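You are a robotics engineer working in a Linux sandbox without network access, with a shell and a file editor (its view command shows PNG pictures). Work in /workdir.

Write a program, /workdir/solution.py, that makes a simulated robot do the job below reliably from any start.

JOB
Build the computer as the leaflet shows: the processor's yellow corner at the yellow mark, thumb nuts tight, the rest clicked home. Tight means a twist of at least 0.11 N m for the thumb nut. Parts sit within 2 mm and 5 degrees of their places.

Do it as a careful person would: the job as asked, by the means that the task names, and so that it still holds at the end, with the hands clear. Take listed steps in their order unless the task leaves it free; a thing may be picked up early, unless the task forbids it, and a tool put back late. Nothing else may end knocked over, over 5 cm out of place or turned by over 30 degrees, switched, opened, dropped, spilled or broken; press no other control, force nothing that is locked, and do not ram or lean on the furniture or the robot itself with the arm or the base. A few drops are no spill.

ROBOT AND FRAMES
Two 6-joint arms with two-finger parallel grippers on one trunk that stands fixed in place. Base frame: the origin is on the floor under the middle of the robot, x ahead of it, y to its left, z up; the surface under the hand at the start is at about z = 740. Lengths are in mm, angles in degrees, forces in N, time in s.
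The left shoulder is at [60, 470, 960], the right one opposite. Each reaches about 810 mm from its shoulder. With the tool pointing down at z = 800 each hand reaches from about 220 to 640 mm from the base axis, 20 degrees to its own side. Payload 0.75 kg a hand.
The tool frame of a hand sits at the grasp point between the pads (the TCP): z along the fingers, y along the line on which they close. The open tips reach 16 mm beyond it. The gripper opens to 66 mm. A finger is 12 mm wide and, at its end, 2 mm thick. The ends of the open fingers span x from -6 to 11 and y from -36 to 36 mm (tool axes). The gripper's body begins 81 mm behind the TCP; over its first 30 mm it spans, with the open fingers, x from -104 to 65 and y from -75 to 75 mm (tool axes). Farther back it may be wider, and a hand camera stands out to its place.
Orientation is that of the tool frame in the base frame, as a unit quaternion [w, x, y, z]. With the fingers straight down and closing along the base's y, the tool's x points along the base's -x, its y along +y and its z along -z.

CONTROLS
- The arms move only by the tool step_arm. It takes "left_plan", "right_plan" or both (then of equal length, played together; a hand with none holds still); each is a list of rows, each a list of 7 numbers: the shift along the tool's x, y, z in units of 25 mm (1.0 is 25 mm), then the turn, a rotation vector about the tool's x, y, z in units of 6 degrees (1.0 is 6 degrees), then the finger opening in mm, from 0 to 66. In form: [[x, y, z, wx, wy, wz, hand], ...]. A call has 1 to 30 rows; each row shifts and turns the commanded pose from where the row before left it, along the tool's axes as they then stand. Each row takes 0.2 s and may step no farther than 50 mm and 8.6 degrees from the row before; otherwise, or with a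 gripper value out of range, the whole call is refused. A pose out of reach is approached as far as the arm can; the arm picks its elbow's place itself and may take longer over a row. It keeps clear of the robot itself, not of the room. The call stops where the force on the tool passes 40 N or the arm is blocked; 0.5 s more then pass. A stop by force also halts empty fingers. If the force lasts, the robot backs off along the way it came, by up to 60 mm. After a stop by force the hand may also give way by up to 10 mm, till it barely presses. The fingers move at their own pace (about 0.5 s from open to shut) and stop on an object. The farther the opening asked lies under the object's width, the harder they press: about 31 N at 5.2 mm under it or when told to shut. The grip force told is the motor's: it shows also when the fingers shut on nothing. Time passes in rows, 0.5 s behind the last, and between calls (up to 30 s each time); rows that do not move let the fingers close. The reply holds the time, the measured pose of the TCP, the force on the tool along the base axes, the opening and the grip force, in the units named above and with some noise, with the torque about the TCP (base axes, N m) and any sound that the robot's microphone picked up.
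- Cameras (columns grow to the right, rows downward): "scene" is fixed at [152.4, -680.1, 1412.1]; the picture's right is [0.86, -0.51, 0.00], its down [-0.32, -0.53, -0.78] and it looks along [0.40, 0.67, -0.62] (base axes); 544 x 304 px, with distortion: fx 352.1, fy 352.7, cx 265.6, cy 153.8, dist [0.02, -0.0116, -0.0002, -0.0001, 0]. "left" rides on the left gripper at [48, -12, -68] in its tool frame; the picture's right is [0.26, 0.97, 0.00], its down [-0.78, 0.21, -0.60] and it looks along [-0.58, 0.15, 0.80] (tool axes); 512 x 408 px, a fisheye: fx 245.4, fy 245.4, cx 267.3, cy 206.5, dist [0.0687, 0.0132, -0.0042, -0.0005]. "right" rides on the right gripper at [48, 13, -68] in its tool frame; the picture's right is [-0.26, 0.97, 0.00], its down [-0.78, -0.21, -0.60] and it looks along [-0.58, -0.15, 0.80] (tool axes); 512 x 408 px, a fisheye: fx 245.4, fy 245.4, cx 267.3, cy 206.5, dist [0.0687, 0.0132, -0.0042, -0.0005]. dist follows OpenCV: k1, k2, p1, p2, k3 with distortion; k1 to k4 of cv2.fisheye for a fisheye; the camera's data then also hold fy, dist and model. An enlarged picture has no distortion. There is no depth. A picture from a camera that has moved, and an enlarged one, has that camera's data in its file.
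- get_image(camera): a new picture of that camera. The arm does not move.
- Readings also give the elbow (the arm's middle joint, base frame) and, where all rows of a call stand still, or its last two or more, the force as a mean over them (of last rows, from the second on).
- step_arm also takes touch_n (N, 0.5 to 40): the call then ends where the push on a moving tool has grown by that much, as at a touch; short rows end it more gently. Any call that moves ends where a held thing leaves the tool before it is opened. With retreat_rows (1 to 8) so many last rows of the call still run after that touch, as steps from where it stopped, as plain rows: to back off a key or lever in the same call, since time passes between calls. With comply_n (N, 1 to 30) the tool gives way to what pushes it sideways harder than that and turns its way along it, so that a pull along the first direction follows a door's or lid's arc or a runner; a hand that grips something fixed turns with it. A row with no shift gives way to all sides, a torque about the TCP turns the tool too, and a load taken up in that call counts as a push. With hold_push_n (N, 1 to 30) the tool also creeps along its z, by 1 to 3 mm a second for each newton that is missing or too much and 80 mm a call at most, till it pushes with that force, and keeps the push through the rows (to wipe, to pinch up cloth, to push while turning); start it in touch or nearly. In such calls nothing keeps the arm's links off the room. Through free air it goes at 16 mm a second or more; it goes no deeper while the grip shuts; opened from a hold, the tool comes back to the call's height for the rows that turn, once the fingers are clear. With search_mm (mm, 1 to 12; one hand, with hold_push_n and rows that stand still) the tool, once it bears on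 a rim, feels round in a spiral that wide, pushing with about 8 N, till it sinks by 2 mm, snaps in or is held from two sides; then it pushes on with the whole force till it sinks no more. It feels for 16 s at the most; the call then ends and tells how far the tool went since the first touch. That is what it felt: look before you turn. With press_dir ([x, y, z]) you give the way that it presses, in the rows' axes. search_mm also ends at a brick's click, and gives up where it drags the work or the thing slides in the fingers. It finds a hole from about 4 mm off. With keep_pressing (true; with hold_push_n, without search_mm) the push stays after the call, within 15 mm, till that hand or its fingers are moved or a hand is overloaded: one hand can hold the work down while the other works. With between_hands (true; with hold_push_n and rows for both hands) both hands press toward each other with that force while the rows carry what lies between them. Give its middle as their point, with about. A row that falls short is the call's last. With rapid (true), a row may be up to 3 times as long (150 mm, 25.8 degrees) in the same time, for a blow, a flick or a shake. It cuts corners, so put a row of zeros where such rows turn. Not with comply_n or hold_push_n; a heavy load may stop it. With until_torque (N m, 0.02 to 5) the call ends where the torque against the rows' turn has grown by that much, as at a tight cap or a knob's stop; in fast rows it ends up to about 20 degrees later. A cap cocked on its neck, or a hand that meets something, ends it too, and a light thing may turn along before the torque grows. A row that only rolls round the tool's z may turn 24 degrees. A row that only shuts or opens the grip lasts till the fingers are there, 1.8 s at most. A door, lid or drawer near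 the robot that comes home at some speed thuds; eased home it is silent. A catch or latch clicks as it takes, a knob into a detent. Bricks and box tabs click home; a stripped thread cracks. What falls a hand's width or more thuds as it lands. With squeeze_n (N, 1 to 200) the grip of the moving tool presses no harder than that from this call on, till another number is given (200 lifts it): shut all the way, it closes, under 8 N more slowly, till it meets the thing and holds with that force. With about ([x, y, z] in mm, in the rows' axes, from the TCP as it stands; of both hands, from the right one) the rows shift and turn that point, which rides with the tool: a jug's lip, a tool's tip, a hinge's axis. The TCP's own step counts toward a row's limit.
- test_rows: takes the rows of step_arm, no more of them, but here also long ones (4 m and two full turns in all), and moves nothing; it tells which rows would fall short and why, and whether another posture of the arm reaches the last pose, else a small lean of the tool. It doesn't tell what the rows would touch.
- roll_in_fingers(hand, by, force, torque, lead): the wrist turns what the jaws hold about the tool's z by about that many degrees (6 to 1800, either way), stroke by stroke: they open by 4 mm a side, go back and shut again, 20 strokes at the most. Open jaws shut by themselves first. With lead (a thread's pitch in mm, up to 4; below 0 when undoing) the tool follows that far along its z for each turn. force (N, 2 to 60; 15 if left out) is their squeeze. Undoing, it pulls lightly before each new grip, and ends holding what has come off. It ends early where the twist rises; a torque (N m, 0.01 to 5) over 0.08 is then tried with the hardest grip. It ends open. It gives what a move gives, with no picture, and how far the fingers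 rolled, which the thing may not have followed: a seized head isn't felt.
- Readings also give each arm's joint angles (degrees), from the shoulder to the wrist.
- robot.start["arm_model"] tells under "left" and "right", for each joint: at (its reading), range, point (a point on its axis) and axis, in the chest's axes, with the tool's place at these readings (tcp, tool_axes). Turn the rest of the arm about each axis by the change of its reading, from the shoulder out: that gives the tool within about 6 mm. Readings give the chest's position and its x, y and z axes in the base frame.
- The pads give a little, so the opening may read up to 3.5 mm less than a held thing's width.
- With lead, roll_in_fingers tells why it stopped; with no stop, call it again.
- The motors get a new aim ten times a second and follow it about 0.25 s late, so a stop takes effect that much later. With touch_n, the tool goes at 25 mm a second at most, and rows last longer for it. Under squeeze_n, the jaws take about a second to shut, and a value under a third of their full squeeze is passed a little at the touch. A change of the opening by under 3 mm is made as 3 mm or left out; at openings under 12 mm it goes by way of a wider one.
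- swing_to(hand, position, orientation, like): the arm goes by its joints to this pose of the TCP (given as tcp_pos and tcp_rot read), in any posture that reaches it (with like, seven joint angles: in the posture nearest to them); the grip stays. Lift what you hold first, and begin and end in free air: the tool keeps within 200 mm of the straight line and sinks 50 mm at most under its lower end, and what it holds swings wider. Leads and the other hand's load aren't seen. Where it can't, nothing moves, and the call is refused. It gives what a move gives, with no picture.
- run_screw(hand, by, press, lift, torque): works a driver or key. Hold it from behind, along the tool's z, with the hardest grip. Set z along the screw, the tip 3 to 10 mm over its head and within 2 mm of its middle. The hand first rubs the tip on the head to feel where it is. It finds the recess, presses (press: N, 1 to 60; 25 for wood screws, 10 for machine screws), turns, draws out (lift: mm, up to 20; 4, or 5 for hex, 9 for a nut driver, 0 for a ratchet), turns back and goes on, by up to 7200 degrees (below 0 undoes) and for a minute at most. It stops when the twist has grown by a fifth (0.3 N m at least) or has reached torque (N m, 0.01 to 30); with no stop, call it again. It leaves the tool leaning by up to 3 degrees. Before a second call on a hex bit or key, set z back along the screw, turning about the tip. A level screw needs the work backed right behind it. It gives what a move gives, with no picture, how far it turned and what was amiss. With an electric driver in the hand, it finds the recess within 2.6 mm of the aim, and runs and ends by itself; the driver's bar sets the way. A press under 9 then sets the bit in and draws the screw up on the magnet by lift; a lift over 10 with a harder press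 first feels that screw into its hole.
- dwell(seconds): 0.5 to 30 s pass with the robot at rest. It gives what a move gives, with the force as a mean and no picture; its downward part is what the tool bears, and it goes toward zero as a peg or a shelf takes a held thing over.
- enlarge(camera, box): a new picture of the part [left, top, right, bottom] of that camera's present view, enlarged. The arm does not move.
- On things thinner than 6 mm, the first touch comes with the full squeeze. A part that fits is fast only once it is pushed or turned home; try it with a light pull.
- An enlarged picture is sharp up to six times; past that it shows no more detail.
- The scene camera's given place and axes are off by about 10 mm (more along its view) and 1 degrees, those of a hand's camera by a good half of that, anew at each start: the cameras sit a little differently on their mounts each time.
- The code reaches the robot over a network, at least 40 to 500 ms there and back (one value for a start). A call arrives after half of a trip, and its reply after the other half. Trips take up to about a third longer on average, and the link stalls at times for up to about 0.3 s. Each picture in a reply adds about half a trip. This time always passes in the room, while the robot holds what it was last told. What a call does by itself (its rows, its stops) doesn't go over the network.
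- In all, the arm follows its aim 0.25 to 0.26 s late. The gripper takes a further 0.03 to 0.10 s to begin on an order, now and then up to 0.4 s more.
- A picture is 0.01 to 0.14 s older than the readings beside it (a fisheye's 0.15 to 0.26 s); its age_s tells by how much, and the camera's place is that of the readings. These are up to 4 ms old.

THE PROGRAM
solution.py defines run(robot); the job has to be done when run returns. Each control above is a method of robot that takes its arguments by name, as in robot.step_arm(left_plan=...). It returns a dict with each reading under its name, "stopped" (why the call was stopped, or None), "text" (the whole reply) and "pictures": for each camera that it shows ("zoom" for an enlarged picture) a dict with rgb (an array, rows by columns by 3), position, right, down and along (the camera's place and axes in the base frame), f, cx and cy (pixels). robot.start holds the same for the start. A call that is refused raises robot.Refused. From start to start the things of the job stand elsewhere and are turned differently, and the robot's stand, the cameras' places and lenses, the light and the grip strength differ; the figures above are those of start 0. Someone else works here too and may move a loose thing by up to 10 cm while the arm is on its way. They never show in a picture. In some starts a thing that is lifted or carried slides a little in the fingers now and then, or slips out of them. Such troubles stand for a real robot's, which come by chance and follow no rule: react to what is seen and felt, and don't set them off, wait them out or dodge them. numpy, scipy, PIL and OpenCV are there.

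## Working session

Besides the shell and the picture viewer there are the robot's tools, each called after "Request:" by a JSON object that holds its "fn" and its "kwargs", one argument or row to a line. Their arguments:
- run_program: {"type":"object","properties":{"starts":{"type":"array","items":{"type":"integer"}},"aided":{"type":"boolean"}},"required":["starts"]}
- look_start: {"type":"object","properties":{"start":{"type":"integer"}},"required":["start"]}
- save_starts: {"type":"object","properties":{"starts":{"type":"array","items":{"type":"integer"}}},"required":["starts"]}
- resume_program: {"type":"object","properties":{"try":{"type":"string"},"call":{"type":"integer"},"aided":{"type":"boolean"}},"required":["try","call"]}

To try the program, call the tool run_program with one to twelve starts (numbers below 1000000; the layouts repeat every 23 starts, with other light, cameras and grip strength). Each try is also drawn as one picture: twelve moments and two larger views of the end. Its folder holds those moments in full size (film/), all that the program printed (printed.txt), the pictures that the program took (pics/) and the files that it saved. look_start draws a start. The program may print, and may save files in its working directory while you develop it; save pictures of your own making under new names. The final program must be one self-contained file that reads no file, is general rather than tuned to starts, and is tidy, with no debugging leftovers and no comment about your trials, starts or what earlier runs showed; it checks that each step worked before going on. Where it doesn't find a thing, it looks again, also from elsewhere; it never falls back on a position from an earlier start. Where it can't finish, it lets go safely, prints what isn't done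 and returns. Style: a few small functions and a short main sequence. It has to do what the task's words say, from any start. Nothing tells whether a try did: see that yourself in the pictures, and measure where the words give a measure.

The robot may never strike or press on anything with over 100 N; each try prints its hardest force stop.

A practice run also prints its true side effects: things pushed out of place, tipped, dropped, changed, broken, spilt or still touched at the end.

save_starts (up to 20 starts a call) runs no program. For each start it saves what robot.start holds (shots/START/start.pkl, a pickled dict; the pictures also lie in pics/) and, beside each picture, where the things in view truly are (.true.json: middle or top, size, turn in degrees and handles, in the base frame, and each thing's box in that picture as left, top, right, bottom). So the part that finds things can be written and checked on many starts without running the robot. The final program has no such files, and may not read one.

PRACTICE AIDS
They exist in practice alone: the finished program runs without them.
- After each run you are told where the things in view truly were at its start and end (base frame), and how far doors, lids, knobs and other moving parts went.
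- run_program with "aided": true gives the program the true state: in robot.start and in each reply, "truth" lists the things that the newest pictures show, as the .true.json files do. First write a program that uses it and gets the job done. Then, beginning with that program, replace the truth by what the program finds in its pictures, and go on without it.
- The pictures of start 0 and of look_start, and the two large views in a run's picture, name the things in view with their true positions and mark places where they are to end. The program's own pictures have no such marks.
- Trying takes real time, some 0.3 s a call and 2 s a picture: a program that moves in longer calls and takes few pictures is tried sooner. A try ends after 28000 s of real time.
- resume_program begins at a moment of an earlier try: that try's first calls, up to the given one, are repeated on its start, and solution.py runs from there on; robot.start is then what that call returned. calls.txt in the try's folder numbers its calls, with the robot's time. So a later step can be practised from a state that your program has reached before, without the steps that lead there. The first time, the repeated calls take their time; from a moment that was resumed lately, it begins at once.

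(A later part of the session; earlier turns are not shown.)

```bash
cd /workdir/dev; head -36 ../runs/021*/printed.txt
```

```text
[19 0s] motherboard left 0.29 [ 12.12  88.1   24.51   0.   165.     0.  ] 15.0 0
[23 54s] pick look 0.85 [ 50.07 289.86  11.91  -0.29  -0.07  -0.07]
[26 58s] pick look 0.83 [ 50.03 290.44  11.6   -0.43  -0.14  -0.16]
[29 62s] at grasp True [-0.23  0.29 -0.08  0.04 -0.22 -0.19]
[30 64s] gripped 23.5 [-0.31  0.41 -0.29  0.05 -0.18 -0.18] [-0.6 -0.5  2. ]
[33 66s] lifted True 23.5 [ 0.05  0.65 -0.51  0.11 -0.04  0.08] [ 49.78 291.08  34.33  -0.24   0.07   0.05] [ 1.7 -0.8 -4.1]
[45 84s] sight True True [-0.68 -3.32 24.75 -0.01 -0.26 -0.25] [-0.4  -3.63 24.7   0.12 -0.02 -0.2 ]
[46 89s]  settled True [0.2  0.07 1.13 0.11 0.21 0.08]
[50 89s] sight True True [ 0.32 -0.21 14.99 -0.   -0.04 -0.  ] [ 0.58 -0.21 15.23  0.08  0.25  0.1 ]
[56 99s]  settled False [-0.06  0.05  0.6   0.04 -0.21 -0.02]
[57 100s]   lower [ 1.12 -1.12 14.21] [ 3.4 -2.6 -4.1]
[58 100s]   lower [ 0.08 -0.34 12.34] [ 3.7 -3.9 -5.2]
[59 102s]   lower [-0.82 -0.17 11.19] [ 5.  -1.6 -2.4]
[60 102s]   lower [ 0.19 -0.58 10.21] [ 2.6 -0.5  1.1]
[61 103s]   lower [ 0.56 -0.79 10.01] [1.4 0.4 2.3]
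[62 104s]   lower [ 0.54 -0.74 10.03] [ 3.6 -2.1  1.2]
[63 105s]   lower [ 0.71 -0.83  9.99] [ 2.2 -2.1  1.1]
[64 107s] pressed [-1.21  1.93  1.47 -0.35 -1.02 -0.25] [ 1.7 -1.5  1. ]
[68 107s] sight True True [-1.12  0.64  2.69 -0.69 -1.82 -0.17] [-0.28  0.84  2.77 -0.65 -1.61  0.  ]
[73 116s] released 0.6 [45.02 36.97 20.6   0.27  0.01  0.33]
[74 118s] checkpoint board
[74 118s] thumb nut right 0.03 [ -2.7   -0.72  45.5  178.46  23.49   0.  ] 0.0 0
[83 142s] pick look 0.45 [-120.57   31.86   -1.32    0.15   -0.43    0.71]
[86 146s] pick look 0.63 [-120.59   31.69   -1.78    0.27   -0.53    0.69]
[88 149s] at grasp True [-0.11 -0.92  1.12 -0.18  0.16  0.03]
[89 151s] gripped 16.2 [-0.15 -0.44  0.78 -0.09  0.01 -0.03] [0.8 0.3 6.7]
[92 153s] lifted True 16.2 [1.6  0.26 3.58 0.46 1.06 2.94] [-120.21   30.41   23.68    0.6     0.77    3.55] [ 0.4  0.4 -1.3]
[103 166s] sight True True [ 1.85 -1.47 23.32 -0.52 -0.42  0.14] [ 0.99 -0.92 21.09 -0.14 -0.92 -4.42]
[107 174s]  settled True [-0.01  0.45  1.5   0.23  0.08 -0.25]
[111 174s] sight True True [ 0.75 -0.7  13.52 -0.63 -0.11 -0.45] [ 0.31 -0.44 12.87 -0.41  0.4  -3.66]
[117 183s]  settled False [ 1.59  1.5   2.45  0.71 -0.69  0.07]
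[118 185s] checkpoint nut over
[119 186s]   lower [ 0.85  0.7  12.36] [1.2 2.1 0.3]
[120 187s]   lower [ 0.51  0.3  10.32] [ 1.8  1.4 -0.9]
[121 188s]   lower [-0.38 -0.52  7.53] [ 2.5  1.9 -0.2]
[122 189s]   lower [-0.09  0.71  6.12] [1.2 1.1 0.5]
```

```bash
cd /workdir/dev; ls -la . src; wc -l src/*; cat h.py build.py xc.py x2.py
```

```text
.:
total 248
drwxr-xr-x 3 agent agent  4096 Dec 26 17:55 .
drwxr-xr-x 8 agent agent  4096 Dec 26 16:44 ..
-rw-r--r-- 1 agent agent  5204 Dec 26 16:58 ba.py
-rw-r--r-- 1 agent agent  1889 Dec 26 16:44 base0.py
-rw-r--r-- 1 agent agent   564 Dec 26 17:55 build.py
-rw-r--r-- 1 agent agent  1913 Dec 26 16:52 dv.py
-rw-r--r-- 1 agent agent   922 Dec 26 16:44 e1.py
-rw-r--r-- 1 agent agent  1377 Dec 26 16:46 e2.py
-rw-r--r-- 1 agent agent  1471 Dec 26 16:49 e3.py
-rw-r--r-- 1 agent agent  2162 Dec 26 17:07 e4.py
-rw-r--r-- 1 agent agent  2974 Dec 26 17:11 e5.py
-rw-r--r-- 1 agent agent   273 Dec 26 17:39 ed.py
-rw-r--r-- 1 agent agent  6384 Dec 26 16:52 geom.py
-rw-r--r-- 1 agent agent  3045 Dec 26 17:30 h.py
-rw-r--r-- 1 agent agent   457 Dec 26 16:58 he29.pkl
-rw-r--r-- 1 agent agent  2726 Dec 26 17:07 kin.py
-rw-r--r-- 1 agent agent   662 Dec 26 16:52 kit.py
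-rw-r--r-- 1 agent agent  5716 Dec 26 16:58 kit_p.py
-rw-r--r-- 1 agent agent  5708 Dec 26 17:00 kit_p2.py
-rw-r--r-- 1 agent agent  6088 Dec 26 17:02 kit_p3.py
-rw-r--r-- 1 agent agent  6108 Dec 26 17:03 kit_p4.py
-rw-r--r-- 1 agent agent   594 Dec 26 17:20 lib.py
-rw-r--r-- 1 agent agent   790 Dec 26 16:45 mont.py
-rw-r--r-- 1 agent agent  5630 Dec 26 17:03 poses29.pkl
-rw-r--r-- 1 agent agent  5630 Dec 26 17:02 poses29_a.pkl
drwxr-xr-x 2 agent agent  4096 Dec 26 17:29 src
-rw-r--r-- 1 agent agent   250 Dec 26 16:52 t1.py
-rw-r--r-- 1 agent agent  1581 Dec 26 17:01 t10.py
-rw-r--r-- 1 agent agent   796 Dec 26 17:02 t11.py
-rw-r--r-- 1 agent agent   773 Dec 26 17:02 t12.py
-rw-r--r-- 1 agent agent  1165 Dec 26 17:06 t13.py
-rw-r--r-- 1 agent agent   540 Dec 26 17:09 t14.py
-rw-r--r-- 1 agent agent  1488 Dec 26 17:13 t15.py
-rw-r--r-- 1 agent agent   848 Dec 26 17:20 t16.py
-rw-r--r-- 1 agent agent  1421 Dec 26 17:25 t17.py
-rw-r--r-- 1 agent agent   468 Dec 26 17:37 t18.py
-rw-r--r-- 1 agent agent  1084 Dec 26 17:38 t19.py
-rw-r--r-- 1 agent agent   493 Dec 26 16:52 t2.py
-rw-r--r-- 1 agent agent   626 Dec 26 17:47 t20.py
-rw-r--r-- 1 agent agent   732 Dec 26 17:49 t21.py
-rw-r--r-- 1 agent agent   653 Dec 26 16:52 t3.py
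-rw-r--r-- 1 agent agent   877 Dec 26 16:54 t4.py
-rw-r--r-- 1 agent agent  1305 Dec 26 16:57 t5.py
-rw-r--r-- 1 agent agent   565 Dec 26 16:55 t6.py
-rw-r--r-- 1 agent agent   700 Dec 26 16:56 t7.py
-rw-r--r-- 1 agent agent  1172 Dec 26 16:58 t8.py
-rw-r--r-- 1 agent agent   527 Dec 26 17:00 t9.py
-rw-r--r-- 1 agent agent 10607 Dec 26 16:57 vision.py
-rw-r--r-- 1 agent agent  1269 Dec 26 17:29 vw.py
-rw-r--r-- 1 agent agent   497 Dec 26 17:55 x1.py
-rw-r--r-- 1 agent agent   935 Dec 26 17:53 x2.py
-rw-r--r-- 1 agent agent  1391 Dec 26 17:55 xc.py

src:
total 80
drwxr-xr-x 2 agent agent  4096 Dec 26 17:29 .
drwxr-xr-x 3 agent agent  4096 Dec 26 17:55 ..
-rw-r--r-- 1 agent agent  7937 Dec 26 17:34 a_geom.py
-rw-r--r-- 1 agent agent 10862 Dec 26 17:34 b_vision.py
-rw-r--r-- 1 agent agent  9016 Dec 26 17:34 c_kit.py
-rw-r--r-- 1 agent agent  2727 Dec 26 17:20 d_kin.py
-rw-r--r-- 1 agent agent 12346 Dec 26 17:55 e_arm.py
-rw-r--r-- 1 agent agent  5937 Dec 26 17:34 f_scene.py
-rw-r--r-- 1 agent agent  7245 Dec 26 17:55 g_plan.py
-rw-r--r-- 1 agent agent  3470 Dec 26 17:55 h_skills.py
  199 src/a_geom.py
  216 src/b_vision.py
  150 src/c_kit.py
   65 src/d_kin.py
  250 src/e_arm.py
  113 src/f_scene.py
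  145 src/g_plan.py
   79 src/h_skills.py
 1217 total


# ======== development harness
import pickle, base64, traceback, time, zlib
np.set_printoptions(precision=2,suppress=True,linewidth=200)
class Counted:
    def __init__(s, robot, n): s._r=robot; s.n=n; s.start=robot.start; s.Refused=robot.Refused; s.last=robot.start; s.t=0; s.truth={}
    def __getattr__(s,k):
        f=getattr(s._r,k)
        def g(**a):
            s.n+=1
            r=f(**a)
            if 'time_s' in r: s.last=r; s.t=r['time_s']
            extra=[l for l in r['text'].split('\n') if l.strip() and not l.startswith(('left_','right_','time_s','chest','left joints allow','right joints allow'))]
            if extra and k not in ('get_image','enlarge'): print('   #%d %s:'%(s.n,k),' | '.join(extra)[:260])
            if 'truth' in r: s.truth=r['truth']
            return r
        return g
def get_state(scene):
    ix={id(p):i for i,p in enumerate(scene.parts)}
    arms=[dict({k:v for k,v in vars(a).items() if k not in ('robot','held','grasp','sample')},sample=dict(a.sample,rgb=np.zeros(a.sample['rgb'].shape[:2]+(0,))),held=ix.get(id(a.held)),grasp=dict(vars(a.grasp)) if a.grasp else None) for a in scene.arms]
    parts=[{k:v for k,v in vars(p).items() if k not in ('shape','kind')} for p in scene.parts]
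    rest={k:v for k,v in vars(scene).items() if k not in ('robot','arms','parts','bench','leaflet')}
    return pickle.dumps((arms,parts,rest))
def set_state(blob,robot=None):
    arms,parts,rest=pickle.loads(blob)
    scene=Scene.__new__(Scene); scene.robot=robot; vars(scene).update(rest)
    scene.bench, scene.leaflet = Body(BENCH, frame()), Body(LEAFLET, frame())
    scene.parts=[Part(kind, home) for kind in KINDS.values() for home in kind.homes]
    for p,d in zip(scene.parts,parts): vars(p).update(d)
    scene.arms=[]
    for d in arms:
        a=Arm.__new__(Arm); vars(a).update(d); a.robot=robot
        a.held=None if d['held'] is None else scene.parts[d['held']]
        if d['grasp']: a.grasp=Grasp.__new__(Grasp); vars(a.grasp).update(d['grasp'])
        scene.arms.append(a)
    return scene
LOG=[]; CK={}; G={}
def snap(label,shots=()):
    sc=G['scene']
    LOG.append((sc.robot.n,label,[({k:v for k,v in vars(s).items() if k not in ('slopes','rgb')},cv2.imencode('.jpg',s.rgb,[1,96])[1]) for s in shots],get_state(sc)))
def say(*a):
    r=G['scene'].robot; print('[%d %.0fs]'%(r.n,r.t),*[round(float(x),2) if isinstance(x,(float,np.floating)) else x for x in a])
def checkpoint(name):
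    sc=G['scene']
    sc.arms[0].call('dwell',seconds=0.5)
    CK[name]=(sc.robot.n,get_state(sc)); say('checkpoint',name)
def run(robot):
    try:
        if RESUME:
            n,blob=pickle.loads(zlib.decompress(base64.b64decode(RESUME)))
            r=Counted(robot,n); G['scene']=set_state(blob,r)
        else:
            r=Counted(robot,0); G['scene']=Scene(r)
        experiment(G['scene'])
    except Exception: traceback.print_exc(limit=-4); print(traceback.format_exc(limit=-4))
    finally:
        say('end'); pickle.dump(LOG,open('log.pkl','wb')); pickle.dump(CK,open('ck.pkl','wb'))
# python build.py experiment.py [run-folder checkpoint]
import sys,glob,pickle,base64,zlib
src=''.join(open(f).read() for f in sorted(glob.glob('/workdir/dev/src/*.py')))
res=None
if len(sys.argv)>2:
    d=glob.glob('/workdir/runs/%s*'%sys.argv[2])[0]; ck=pickle.load(open(d+'/ck.pkl','rb'))[sys.argv[3]]
    res=base64.b64encode(zlib.compress(pickle.dumps(ck))); print('resume',d.split('/')[-1],'call',ck[0])
open('/workdir/solution.py','w').write(src+open('/workdir/dev/h.py').read()+'RESUME=%r\n'%res+open('/workdir/dev/xc.py').read()+open(sys.argv[1]).read())
B=frame((45,40,18))
def tr(scene,name): print([(t['centre'],t['yaw'],t['tilt']) for t in scene.robot.truth if name in t['name']])
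def foot(arm): return inv(arm.grasp.pose)[:3,3]
def carry(scene,part,goal,height,arms=None):
    cost,arm,grasp,end=plan_direct(scene,part,goal,arms)
    say(part.kind.name,arm.side,cost,untwist(grasp.pose),angle(grasp.pose[:3,2],-Z),grasp.skew)
    pick(scene,arm,part,grasp)
    hover=shifted(end,(height+10)*Z)@arm.grasp.pose
    watch(scene,scene.other(arm),part,shifted(end,height*Z),arm.solve(hover))
    travel(scene,arm,hover)
    scene.end=end
    align(scene,arm,end,height,2)
    return arm,end
def insert(scene,arm,end,entry,force=7):
    for k in range(4):
        left=arm.lower(end@arm.grasp.pose,foot(arm))
        if left>1:
            arm.press(foot(arm),-force*Z); left=gap(arm.held.pose,end)[2]; say('pressed',gap(arm.held.pose,end),arm.force)
        if left<entry-2: return True
        sight(scene,arm,end)
        arm.relax(); arm.move(shifted(end,(entry+6)*Z)@arm.grasp.pose,4); align(scene,arm,end,entry+2.5,2)
    return False
def release(scene,arm):
    part=arm.held; arm.relax(); arm.held=None; arm.grip(gape(arm.grasp)); arm.move(shifted(arm.tool,30*Z),5)
    sh=scene.look(scene.other(arm),part.middle,part.shape.radius+10); f=scene.measure(part,sh,[1.5,1.5,2,1,1,1]); say('released',f.score,untwist(part.pose)); snap('rel',sh)
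def experiment(scene):
    rng=np.random.default_rng(0); rec=[]
    arm=scene.arms[1]; park(scene,scene.arms[0])
    for p,az,tilt in (((-45,-50,90),40,0),((87,0,90),40,42),((-120,-150,90),40,10)):
        T0=frame(p,aimed(az,tilt)); travel(scene,arm,T0); arm.settle(T0)
        M=[]
        for i in range(8):
            T=shifted(T0,rng.normal(size=3)*[1.5,1.5,0]); m=[]
            arm.move(shifted(T,12*Z)); arm.move(T,4); m.append(gap(arm.tool,T))
            for k in range(9):
                if k>=4: T=shifted(T,-1.5*Z)
                q0=arm.q.copy(); arm.nudge(T,np.zeros(3))
                m.append(gap(arm.tool,T)); rec.append((arm.aim.copy(),arm.q.copy(),arm.solve(T,arm.q)))
            M.append(m)
        M=np.array(M); print(p,'\nxy',np.sqrt((M[:,:,:2]**2).sum(2).mean(0)),'\nz',np.sqrt((M[:,:,2]**2).mean(0)),'\nrot',np.sqrt((M[:,:,3:]**2).sum(2).mean(0)),'\n',arm.edges)
    pickle.dump(rec,open('rec.pkl','wb'))
```

```bash
cd /workdir/dev; cat src/a_geom.py src/b_vision.py
```

```text
from itertools import product

import cv2
import numpy as np
from scipy.spatial import ConvexHull
from scipy.spatial.transform import Rotation


# ---------------------------------------------------------------- geometry

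X, Y, Z = np.eye(3)


def unit(v):
    v = np.asarray(v, float)
    return v / np.maximum(np.linalg.norm(v, axis=-1, keepdims=True), 1e-9)


def rot(v):
    """Rotation matrix of a rotation vector in degrees."""
    return Rotation.from_rotvec(np.radians(v)).as_matrix()


def rotvec(R):
    return np.degrees(Rotation.from_matrix(R[:3, :3]).as_rotvec())


def frame(p=(0, 0, 0), R=None):
    T = np.eye(4)
    T[:3, 3] = p
    if R is not None:
        T[:3, :3] = R
    return T


def inv(T):
    return frame(-T[:3, :3].T @ T[:3, 3], T[:3, :3].T)


def apply(T, points):
    return np.asarray(points, float) @ T[:3, :3].T + T[:3, 3]


def twist(d):
    """Pose from a shift (mm) and a rotation vector (degrees)."""
    return frame(d[:3], rot(d[3:]))


def untwist(T):
    return np.r_[T[:3, 3], rotvec(T)]


def turned(T, v, about):
    """T turned by the rotation vector v (world axes) about a world point."""
    return frame(about, rot(v)) @ frame(-np.asarray(about, float)) @ T


def shifted(T, v):
    return frame(v) @ T


def angle(a, b):
    return np.degrees(np.arccos(np.clip(unit(a) @ unit(b), -1, 1)))


def heading(v):
    return np.degrees(np.arctan2(v[1], v[0]))


def wrap(a):
    return (a + 180) % 360 - 180


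# ---------------------------------------------------------------- solid models

class Solid:
    """A convex solid with a colour; `side` is the colour of its upright faces."""

    def __init__(self, points, colour, side=None, weight=1.0):
        self.points = np.asarray(points, float)
        self.colour, self.weight = colour, weight
        self.side = colour if side is None else side
        hull = ConvexHull(self.points)
        self.planes, face = np.unique(hull.equations.round(4) + 0.0, axis=0, return_inverse=True)
        face = face.ravel()
        self.edges = [(*np.delete(tri, k), face[i], face[j])
                      for i, tri in enumerate(hull.simplices)
                      for k, j in enumerate(hull.neighbors[i]) if j > i and face[i] != face[j]]


def prism(outline, z0, z1, colour, **more):
    return Solid([(x, y, z) for x, y in outline for z in (z0, z1)], colour, **more)


def box(x0, x1, y0, y1, z0, z1, colour, **more):
    return prism([(x0, y0), (x1, y0), (x1, y1), (x0, y1)], z0, z1, colour, **more)


def block(x, y, dx, dy, z0, z1, colour, **more):
    return box(x - dx / 2, x + dx / 2, y - dy / 2, y + dy / 2, z0, z1, colour, **more)


def disc(x, y, r, z0, z1, colour, sides=16, turn=0, **more):
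    a = np.radians(turn + np.arange(sides) * 360 / sides)
    r = r * (1.012 if sides == 16 else 1)
    return prism(np.c_[x + r * np.cos(a), y + r * np.sin(a)], z0, z1, colour, **more)


class Shape:
    """Solids joined to one rigid model, with sample points along their edges."""

    def __init__(self, solids, spacing=1.0):
        self.solids = solids
        count = max(len(s.planes) for s in solids)
        self.planes = np.array([s.planes[np.arange(count) % len(s.planes)] for s in solids], np.float32)
        self.low = np.array([s.points.min(0) for s in solids])
        self.high = np.array([s.points.max(0) for s in solids])
        self.centres = (self.low + self.high) / 2
        self.radii = np.linalg.norm(self.high - self.low, axis=1) / 2
        self.colours = np.array([[s.side, s.colour] for s in solids], float)
        rows = []
        for k, s in enumerate(solids):
            for a, b, f, g in s.edges if s.weight else ():
                a, b = s.points[a], s.points[b]
                length = np.linalg.norm(b - a)
                if length > 0.4:
                    n = max(1, int(length / max(spacing, length / 150)))
                    rest = np.r_[(b - a) / length, s.planes[f, :3], s.planes[g, :3], length / n, s.weight, k]
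                    rows.append(np.c_[a + np.outer((np.arange(n) + 0.5) / n, b - a), np.tile(rest, (n, 1))])
        self.samples = np.vstack(rows) if rows else np.zeros((0, 15))
        self.middle = (self.low.min(0) + self.high.max(0)) / 2
        self.radius = np.linalg.norm(self.high.max(0) - self.middle)

    def cast(self, origin, rays):
        """Depth, solid and face normal of the first hit of each ray that hits."""
        to = self.centres - origin
        ray, solid = np.nonzero((rays @ to.T) > np.sqrt(np.maximum((to ** 2).sum(1) - self.radii ** 2, 0))
                                - 1e9 * ((to ** 2).sum(1) < self.radii ** 2))
        step = 1 / np.where(np.abs(rays) < 1e-9, 1e-9, rays)[ray]
        t0, t1 = (self.low[solid] - origin) * step, (self.high[solid] - origin) * step
        near = np.minimum(t0, t1).max(1) <= np.maximum(t0, t1).min(1)
        ray, solid = ray[near], solid[near]
        height = (self.planes[..., :3] @ origin + self.planes[..., 3])[solid]
        slope = np.einsum('nfk,nk->nf', self.planes[solid, :, :3], rays[ray].astype(np.float32))
        t = -height / np.where(np.abs(slope) < 1e-9, 1e-9, slope)
        entry = np.where(slope <= -1e-9, t, -np.inf)
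        depth, face = entry.max(1, initial=-np.inf), entry.argmax(1) if len(ray) else ray
        hit = (depth <= np.where(slope > -1e-9, t, np.inf).min(1, initial=np.inf)) & (depth > 0)
        order = np.flatnonzero(hit)[np.argsort(-depth[hit])]
        return ray[order], depth[order], solid[order], self.planes[solid[order], face[order], :3]

    def skin(self, spacing):
        """Points spread over the surface, corners included."""
        points = []
        for s in self.solids:
            for corners in s.points[ConvexHull(s.points).simplices]:
                n = int(np.linalg.norm(corners - corners[[1, 2, 0]], axis=1).max() / spacing * 1.5) + 1
                points += [np.array([i, j, n - i - j]) @ corners / n for i in range(n + 1) for j in range(n + 1 - i)]
        points = np.array(points)
        points = points[np.unique((points / spacing).round(), axis=0, return_index=True)[1]]
        return np.vstack([points] + [s.points for s in self.solids if len(s.points) <= 8])

    def distance(self, points, within=30):
        """Roughly how far each point lies outside the shape."""
        found = np.full(len(points), float(within))
        close = np.flatnonzero(((points > self.low.min(0) - within) & (points < self.high.max(0) + within)).all(1))
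        outside = np.maximum(np.maximum(self.low - points[close, None], points[close, None] - self.high), 0)
        boxed = np.linalg.norm(outside, axis=2)
        point, solid = np.nonzero(boxed < within)
        planes = self.planes[solid]
        faced = (np.einsum('nfk,nk->nf', planes[..., :3], points[close[point]]) + planes[..., 3]).max(1, initial=-99)
        np.minimum.at(found, close[point], np.where(faced > 0, np.maximum(faced, boxed[point, solid]), faced))
        return found


class Body:
    """A shape at a pose in the world."""

    def __init__(self, shape, pose):
        self.shape, self.pose = shape, pose

    def distance(self, points):
        return self.shape.distance(apply(inv(self.pose), points))


def cast(bodies, origin, rays):
    """Depth, body index, normal and shaded colour of what each ray meets first."""
    n = len(rays)
    depth, index, normal, colour = np.full(n, np.inf), np.full(n, -1), np.zeros((n, 3)), np.full((n, 3), np.nan)
    for k, body in enumerate(bodies):
        back = inv(body.pose)
        ray, t, solid, face = body.shape.cast(apply(back, origin), rays @ back[:3, :3].T)
        first = t < depth[ray]
        ray, solid, face = ray[first], solid[first], face[first]
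        depth[ray], index[ray], normal[ray] = t[first], k, face @ body.pose[:3, :3].T
        colour[ray] = body.shape.colours[solid, (face[:, 2] > 0.7).astype(int)]
    return depth, index, normal, colour * (0.65 + 0.35 * np.clip(normal[:, 2:], -0.5, 1))


# ---------------------------------------------------------------- pictures and model fitting

def tone(rgb):
    """Colours on a scale on which shade and colour cast are mere offsets."""
    return np.log(np.asarray(rgb, np.float32) + 18)


class Shot:
    """A picture and the pose of the camera that took it."""

    def __init__(self, picture, pose):
        self.rgb, self.pose = picture['rgb'], pose
        self.size = np.array(self.rgb.shape[1::-1])
        self.f = np.array([picture['f'], picture.get('fy', picture['f'])])
        self.c = np.array([picture['cx'], picture['cy']]) - 0.5
        self.model = picture.get('model')
        self.k = picture.get('dist')
        self.slopes = {}

    def bend(self, a):
        """Distorted radius in focal lengths at an angle from the axis."""
        if self.model == 'fisheye':
            return a * (1 + sum(k * a ** (2 * i + 2) for i, k in enumerate(self.k)))
        r = np.tan(np.minimum(a, 1.4))
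        return r * (1 + self.k[0] * r ** 2 + self.k[1] * np.minimum(r, 1.2) ** 4) if self.model else r

    def project(self, points):
        q = apply(inv(self.pose), points)
        r = np.maximum(np.hypot(q[..., 0], q[..., 1]), 1e-9)
        a = np.minimum(np.arctan2(r, q[..., 2]), 1.6)
        return q[..., :2] * (self.bend(a) / r)[..., None] * self.f + self.c

    def rays(self, pixels):
        q = (pixels - self.c) / self.f
        r = np.maximum(np.linalg.norm(q, axis=-1), 1e-9)
        table = np.linspace(0, 1.4, 1500)
        a = np.interp(r, self.bend(table), table)
        return np.concatenate([q * (np.sin(a) / r)[..., None], np.cos(a)[..., None]], -1) @ self.pose[:3, :3].T

    def inside(self, pixels, margin=4):
        ok = ((pixels > margin) & (pixels < self.size - 1 - margin)).all(-1)
        if self.model == 'fisheye':
            ok &= np.linalg.norm(pixels - self.c, axis=-1) < 1.1 * self.f[0] - margin
        return ok

    def slope(self, blur):
        """Colour gradients along x and y, scaled to the height of a step."""
        if blur not in self.slopes:
            smooth = cv2.GaussianBlur(tone(self.rgb), (0, 0), blur)
            gain = 2.5 * np.hypot(blur, 1) / 8
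            self.slopes[blur] = np.dstack([cv2.Sobel(smooth, -1, 1, 0, scale=gain),
                                           cv2.Sobel(smooth, -1, 0, 1, scale=gain)])
        return self.slopes[blur]


def lookup(image, pixels):
    flat = pixels.reshape(len(pixels), -1, 2).astype(np.float32)
    parts = [cv2.remap(image[..., i:i + 3], flat, None, cv2.INTER_LINEAR) for i in range(0, image.shape[2], 3)]
    return np.concatenate(parts, -1).reshape(*pixels.shape[:-1], -1)


class Edges:
    """The edges of some bodies that a shot should show, with the colour step across each."""

    def __init__(self, shot, bodies, others, gap=5.0):
        self.shot = shot
        eye = shot.pose[:3, 3]
        found = [self.facing(body, gap) for body in bodies]
        points, tangents, weight = (np.concatenate(part) for part in zip(*found))
        pixels = shot.project(points)
        along = unit(shot.project(points + 0.1 * tangents) - pixels)
        across = along[:, ::-1] * [-1, 1]
        n, distance = len(points), np.linalg.norm(points - eye, axis=1)
        sides = [shot.rays(pixels + side * across) for side in (1.2, -1.2)]
        depth, index, normal, colour = cast(bodies + others, eye, np.vstack([unit(points - eye), *sides]))
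        ok = (depth[:n] > distance - 0.4) & (np.minimum(depth[n:2 * n], depth[2 * n:]) > distance * 0.96 - 2)
        tones = tone(np.nan_to_num(colour[n:], nan=120))
        step = tones[:n] - tones[n:]
        size = np.linalg.norm(step, axis=1)
        known = (index[n:2 * n] >= 0) & (index[2 * n:] >= 0)
        crease = (normal[n:2 * n] * normal[2 * n:]).sum(1) < 0.8
        signed = size > np.where(known, 0.4, 1.2)
        ok &= signed | ((crease | (size > 0.15)) & (np.maximum(tones[:n], tones[n:]).max(1) > 4.0))
        self.points, self.pixels, self.across = points[ok], pixels[ok], across[ok]
        self.step, self.signed = unit(step)[ok].astype(np.float32), signed[ok]
        self.weight = (weight * np.where(signed, np.minimum(size, 1), 0.3))[ok]

    def facing(self, body, gap):
        """Samples of one body that face the camera, thinned to a gap in pixels."""
        shot, rows = self.shot, body.shape.samples
        view = apply(inv(body.pose), shot.pose[:3, 3]) - rows[:, :3]
        front = [(view * rows[:, k:k + 3]).sum(1) > 0 for k in (6, 9)]
        sharp = (rows[:, 6:9] * rows[:, 9:12]).sum(1) < 0.8
        rows = rows[(front[0] != front[1]) | (front[0] & sharp)]
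        points, tangents = apply(body.pose, rows[:, :3]), rows[:, 3:6] @ body.pose[:3, :3].T
        pixels = shot.project(points)
        length = np.linalg.norm(shot.project(points + tangents * rows[:, 12:13]) - pixels, axis=1)
        total = np.cumsum(np.minimum(length, gap) * shot.inside(pixels)) // gap
        keep = np.diff(total, prepend=0) > 0
        return points[keep], tangents[keep], rows[keep, 13]

    def motion(self, base):
        """Pixel motion of the samples per unit of each of the six pose changes in the base frame."""
        local = apply(inv(base), self.points)
        moves = [self.shot.project(apply(base @ twist(0.05 * d), local)) for d in np.eye(6)]
        return (np.stack(moves, -1) - self.pixels[..., None]) / 0.05

    def response(self, pixels, blur, some=slice(None)):
        """How well the picture at these pixels (samples by trials) looks like each edge, from 0 to 1."""
        g = lookup(self.shot.slope(blur), pixels)
        across, step = self.across[some, None].astype(np.float32), self.step[some, None]
        normal = g[..., :3] * across[..., :1] + g[..., 3:] * across[..., 1:]
        skew = np.linalg.norm(g[..., :3] * across[..., 1:] - g[..., 3:] * across[..., :1], axis=-1)
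        size = np.linalg.norm(normal, axis=-1)
        match = (normal * step).sum(-1)
        match = np.where(self.signed[some, None], match - 0.4 * np.sqrt(np.maximum(size ** 2 - match ** 2, 0)), size)
        match = np.maximum(match - 0.7 * skew, 0)
        return match / (match + 0.25)

    def measure(self, reach, blur):
        """Offset to the best edge nearby along each sample's normal, and its strength."""
        offsets = np.arange(-reach, reach + 0.1, 0.5)
        score = self.response(self.pixels[:, None] + offsets[:, None] * self.across[:, None], blur)
        peak = (score[:, 1:-1] >= score[:, :-2]) & (score[:, 1:-1] > score[:, 2:])
        best = (score[:, 1:-1] * peak * np.exp(-0.7 * (offsets[1:-1] / reach) ** 2)).argmax(1)
        rows = np.arange(len(best))
        a, b, c = (score[rows, best + k] for k in range(3))
        exact = offsets[best + 1] + 0.25 * np.clip((c - a) / np.maximum(2 * b - a - c, 1e-6), -1, 1)
        return exact, b * peak[rows, best] * (b > 0.15)


class Fit:
    """The rigid move that lays some bodies onto their edges in the shots.

    `spread` gives the expected error (mm and degrees) along and about the axes of `base`:
    six numbers, or the square root of a covariance matrix.
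    """

    def __init__(self, shots, bodies, others, base, spread, search=True):
        self.shots, self.bodies, self.others = shots, bodies, others
        self.base, self.spread = base, np.diag(spread) if np.ndim(spread) == 1 else spread
        self.change, self.score, self.count = np.zeros(6), 0.0, 0
        self.doubt = self.spread @ self.spread.T
        if search:
            self.search()
        for reach, blur in ((5, 1.3), (3, 0.9)):
            self.refine(reach, blur)

    @property
    def move(self):
        return self.base @ twist(self.change) @ inv(self.base)

    @property
    def good(self):
        return self.score > 0.4 and self.count > 12

    def edges(self, gap):
        bodies = [Body(b.shape, self.move @ b.pose) for b in self.bodies]
        found = [Edges(shot, bodies, self.others, gap) for shot in self.shots]
        return [e for e in found if len(e.points) > 3]

    def search(self, trials=500):
        """Annealed random search through the expected error, from blurred to sharp."""
        rng = np.random.default_rng(0)
        sets = []
        for e in self.edges(5):
            some = rng.permutation(len(e.points))[:400 // len(self.shots)]
            sets.append((e, some, e.motion(self.base)[some] @ self.spread))
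        if not sets:
            return
        motion = np.concatenate([m for _, _, m in sets])
        metric = np.einsum('nij,nik->jk', motion, motion) / len(motion)
        wide = np.sqrt(np.trace(metric))
        pool, blurs = np.zeros((1, 6)), [b for b in (9, 6, 6, 4, 4, 2.5, 2.5, 1.3) if b < max(0.5 * wide, 3)]
        for k, blur in enumerate(blurs):
            scatter = np.linalg.cholesky(np.linalg.inv(np.eye(6) + (k > 0) * metric / blur ** 2))
            count = trials * (1 if k else 4)
            pool = np.vstack([pool, pool[rng.integers(len(pool), size=count)] + rng.normal(size=(count, 6)) @ scatter.T])
            score = sum(e.weight[some] @ e.response(e.pixels[some, None] + np.einsum('nij,tj->nti', m, pool), blur, some)
                        for e, some, m in sets) / sum(e.weight[some].sum() for e, some, _ in sets)
            pool = pool[np.argsort(0.002 * (pool ** 2).sum(1) - score)[:24 if k < 3 else 8]]
        self.change = self.spread @ pool[0]

    def refine(self, reach, blur):
        """Robust least squares on the distances to the nearest matching edges."""
        found = self.edges(4)
        if not found:
            self.score, self.count = 0.0, 0
            return
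        base = self.base @ twist(self.change)
        J = np.vstack([np.einsum('ni,nij->nj', e.across, e.motion(base)) for e in found])
        offset, strength = (np.concatenate(part) for part in zip(*(e.measure(reach, blur) for e in found)))
        weight = np.concatenate([e.weight for e in found])
        prior, d = np.linalg.inv(self.spread @ self.spread.T), np.zeros(6)
        for scale in np.geomspace(0.6 * reach, 0.25 * reach, 6):
            w = weight * strength / (1 + ((offset - J @ d) / scale) ** 2) ** 2
            information = J.T @ (J * w[:, None]) + prior
            d = np.linalg.solve(information, J.T @ (w * offset) - prior @ self.change)
        self.change = untwist(twist(self.change) @ twist(d))
        good = (np.abs(offset - J @ d) < 1.3) & (strength > 0)
        self.score, self.count = (weight * good).sum() / weight.sum(), int(good.sum())
        self.doubt = np.linalg.inv(information)


def camera_pose(picture):
    """The pose that the robot reports for a picture's camera."""
    u, _, v = np.linalg.svd(np.array([picture['right'], picture['down'], picture['along']]).T)
    return frame(picture['position'], u @ v)




def hue(rgb):
    """Colour without its brightness."""
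    t = tone(rgb)
    return t - t.mean(-1, keepdims=True)
```

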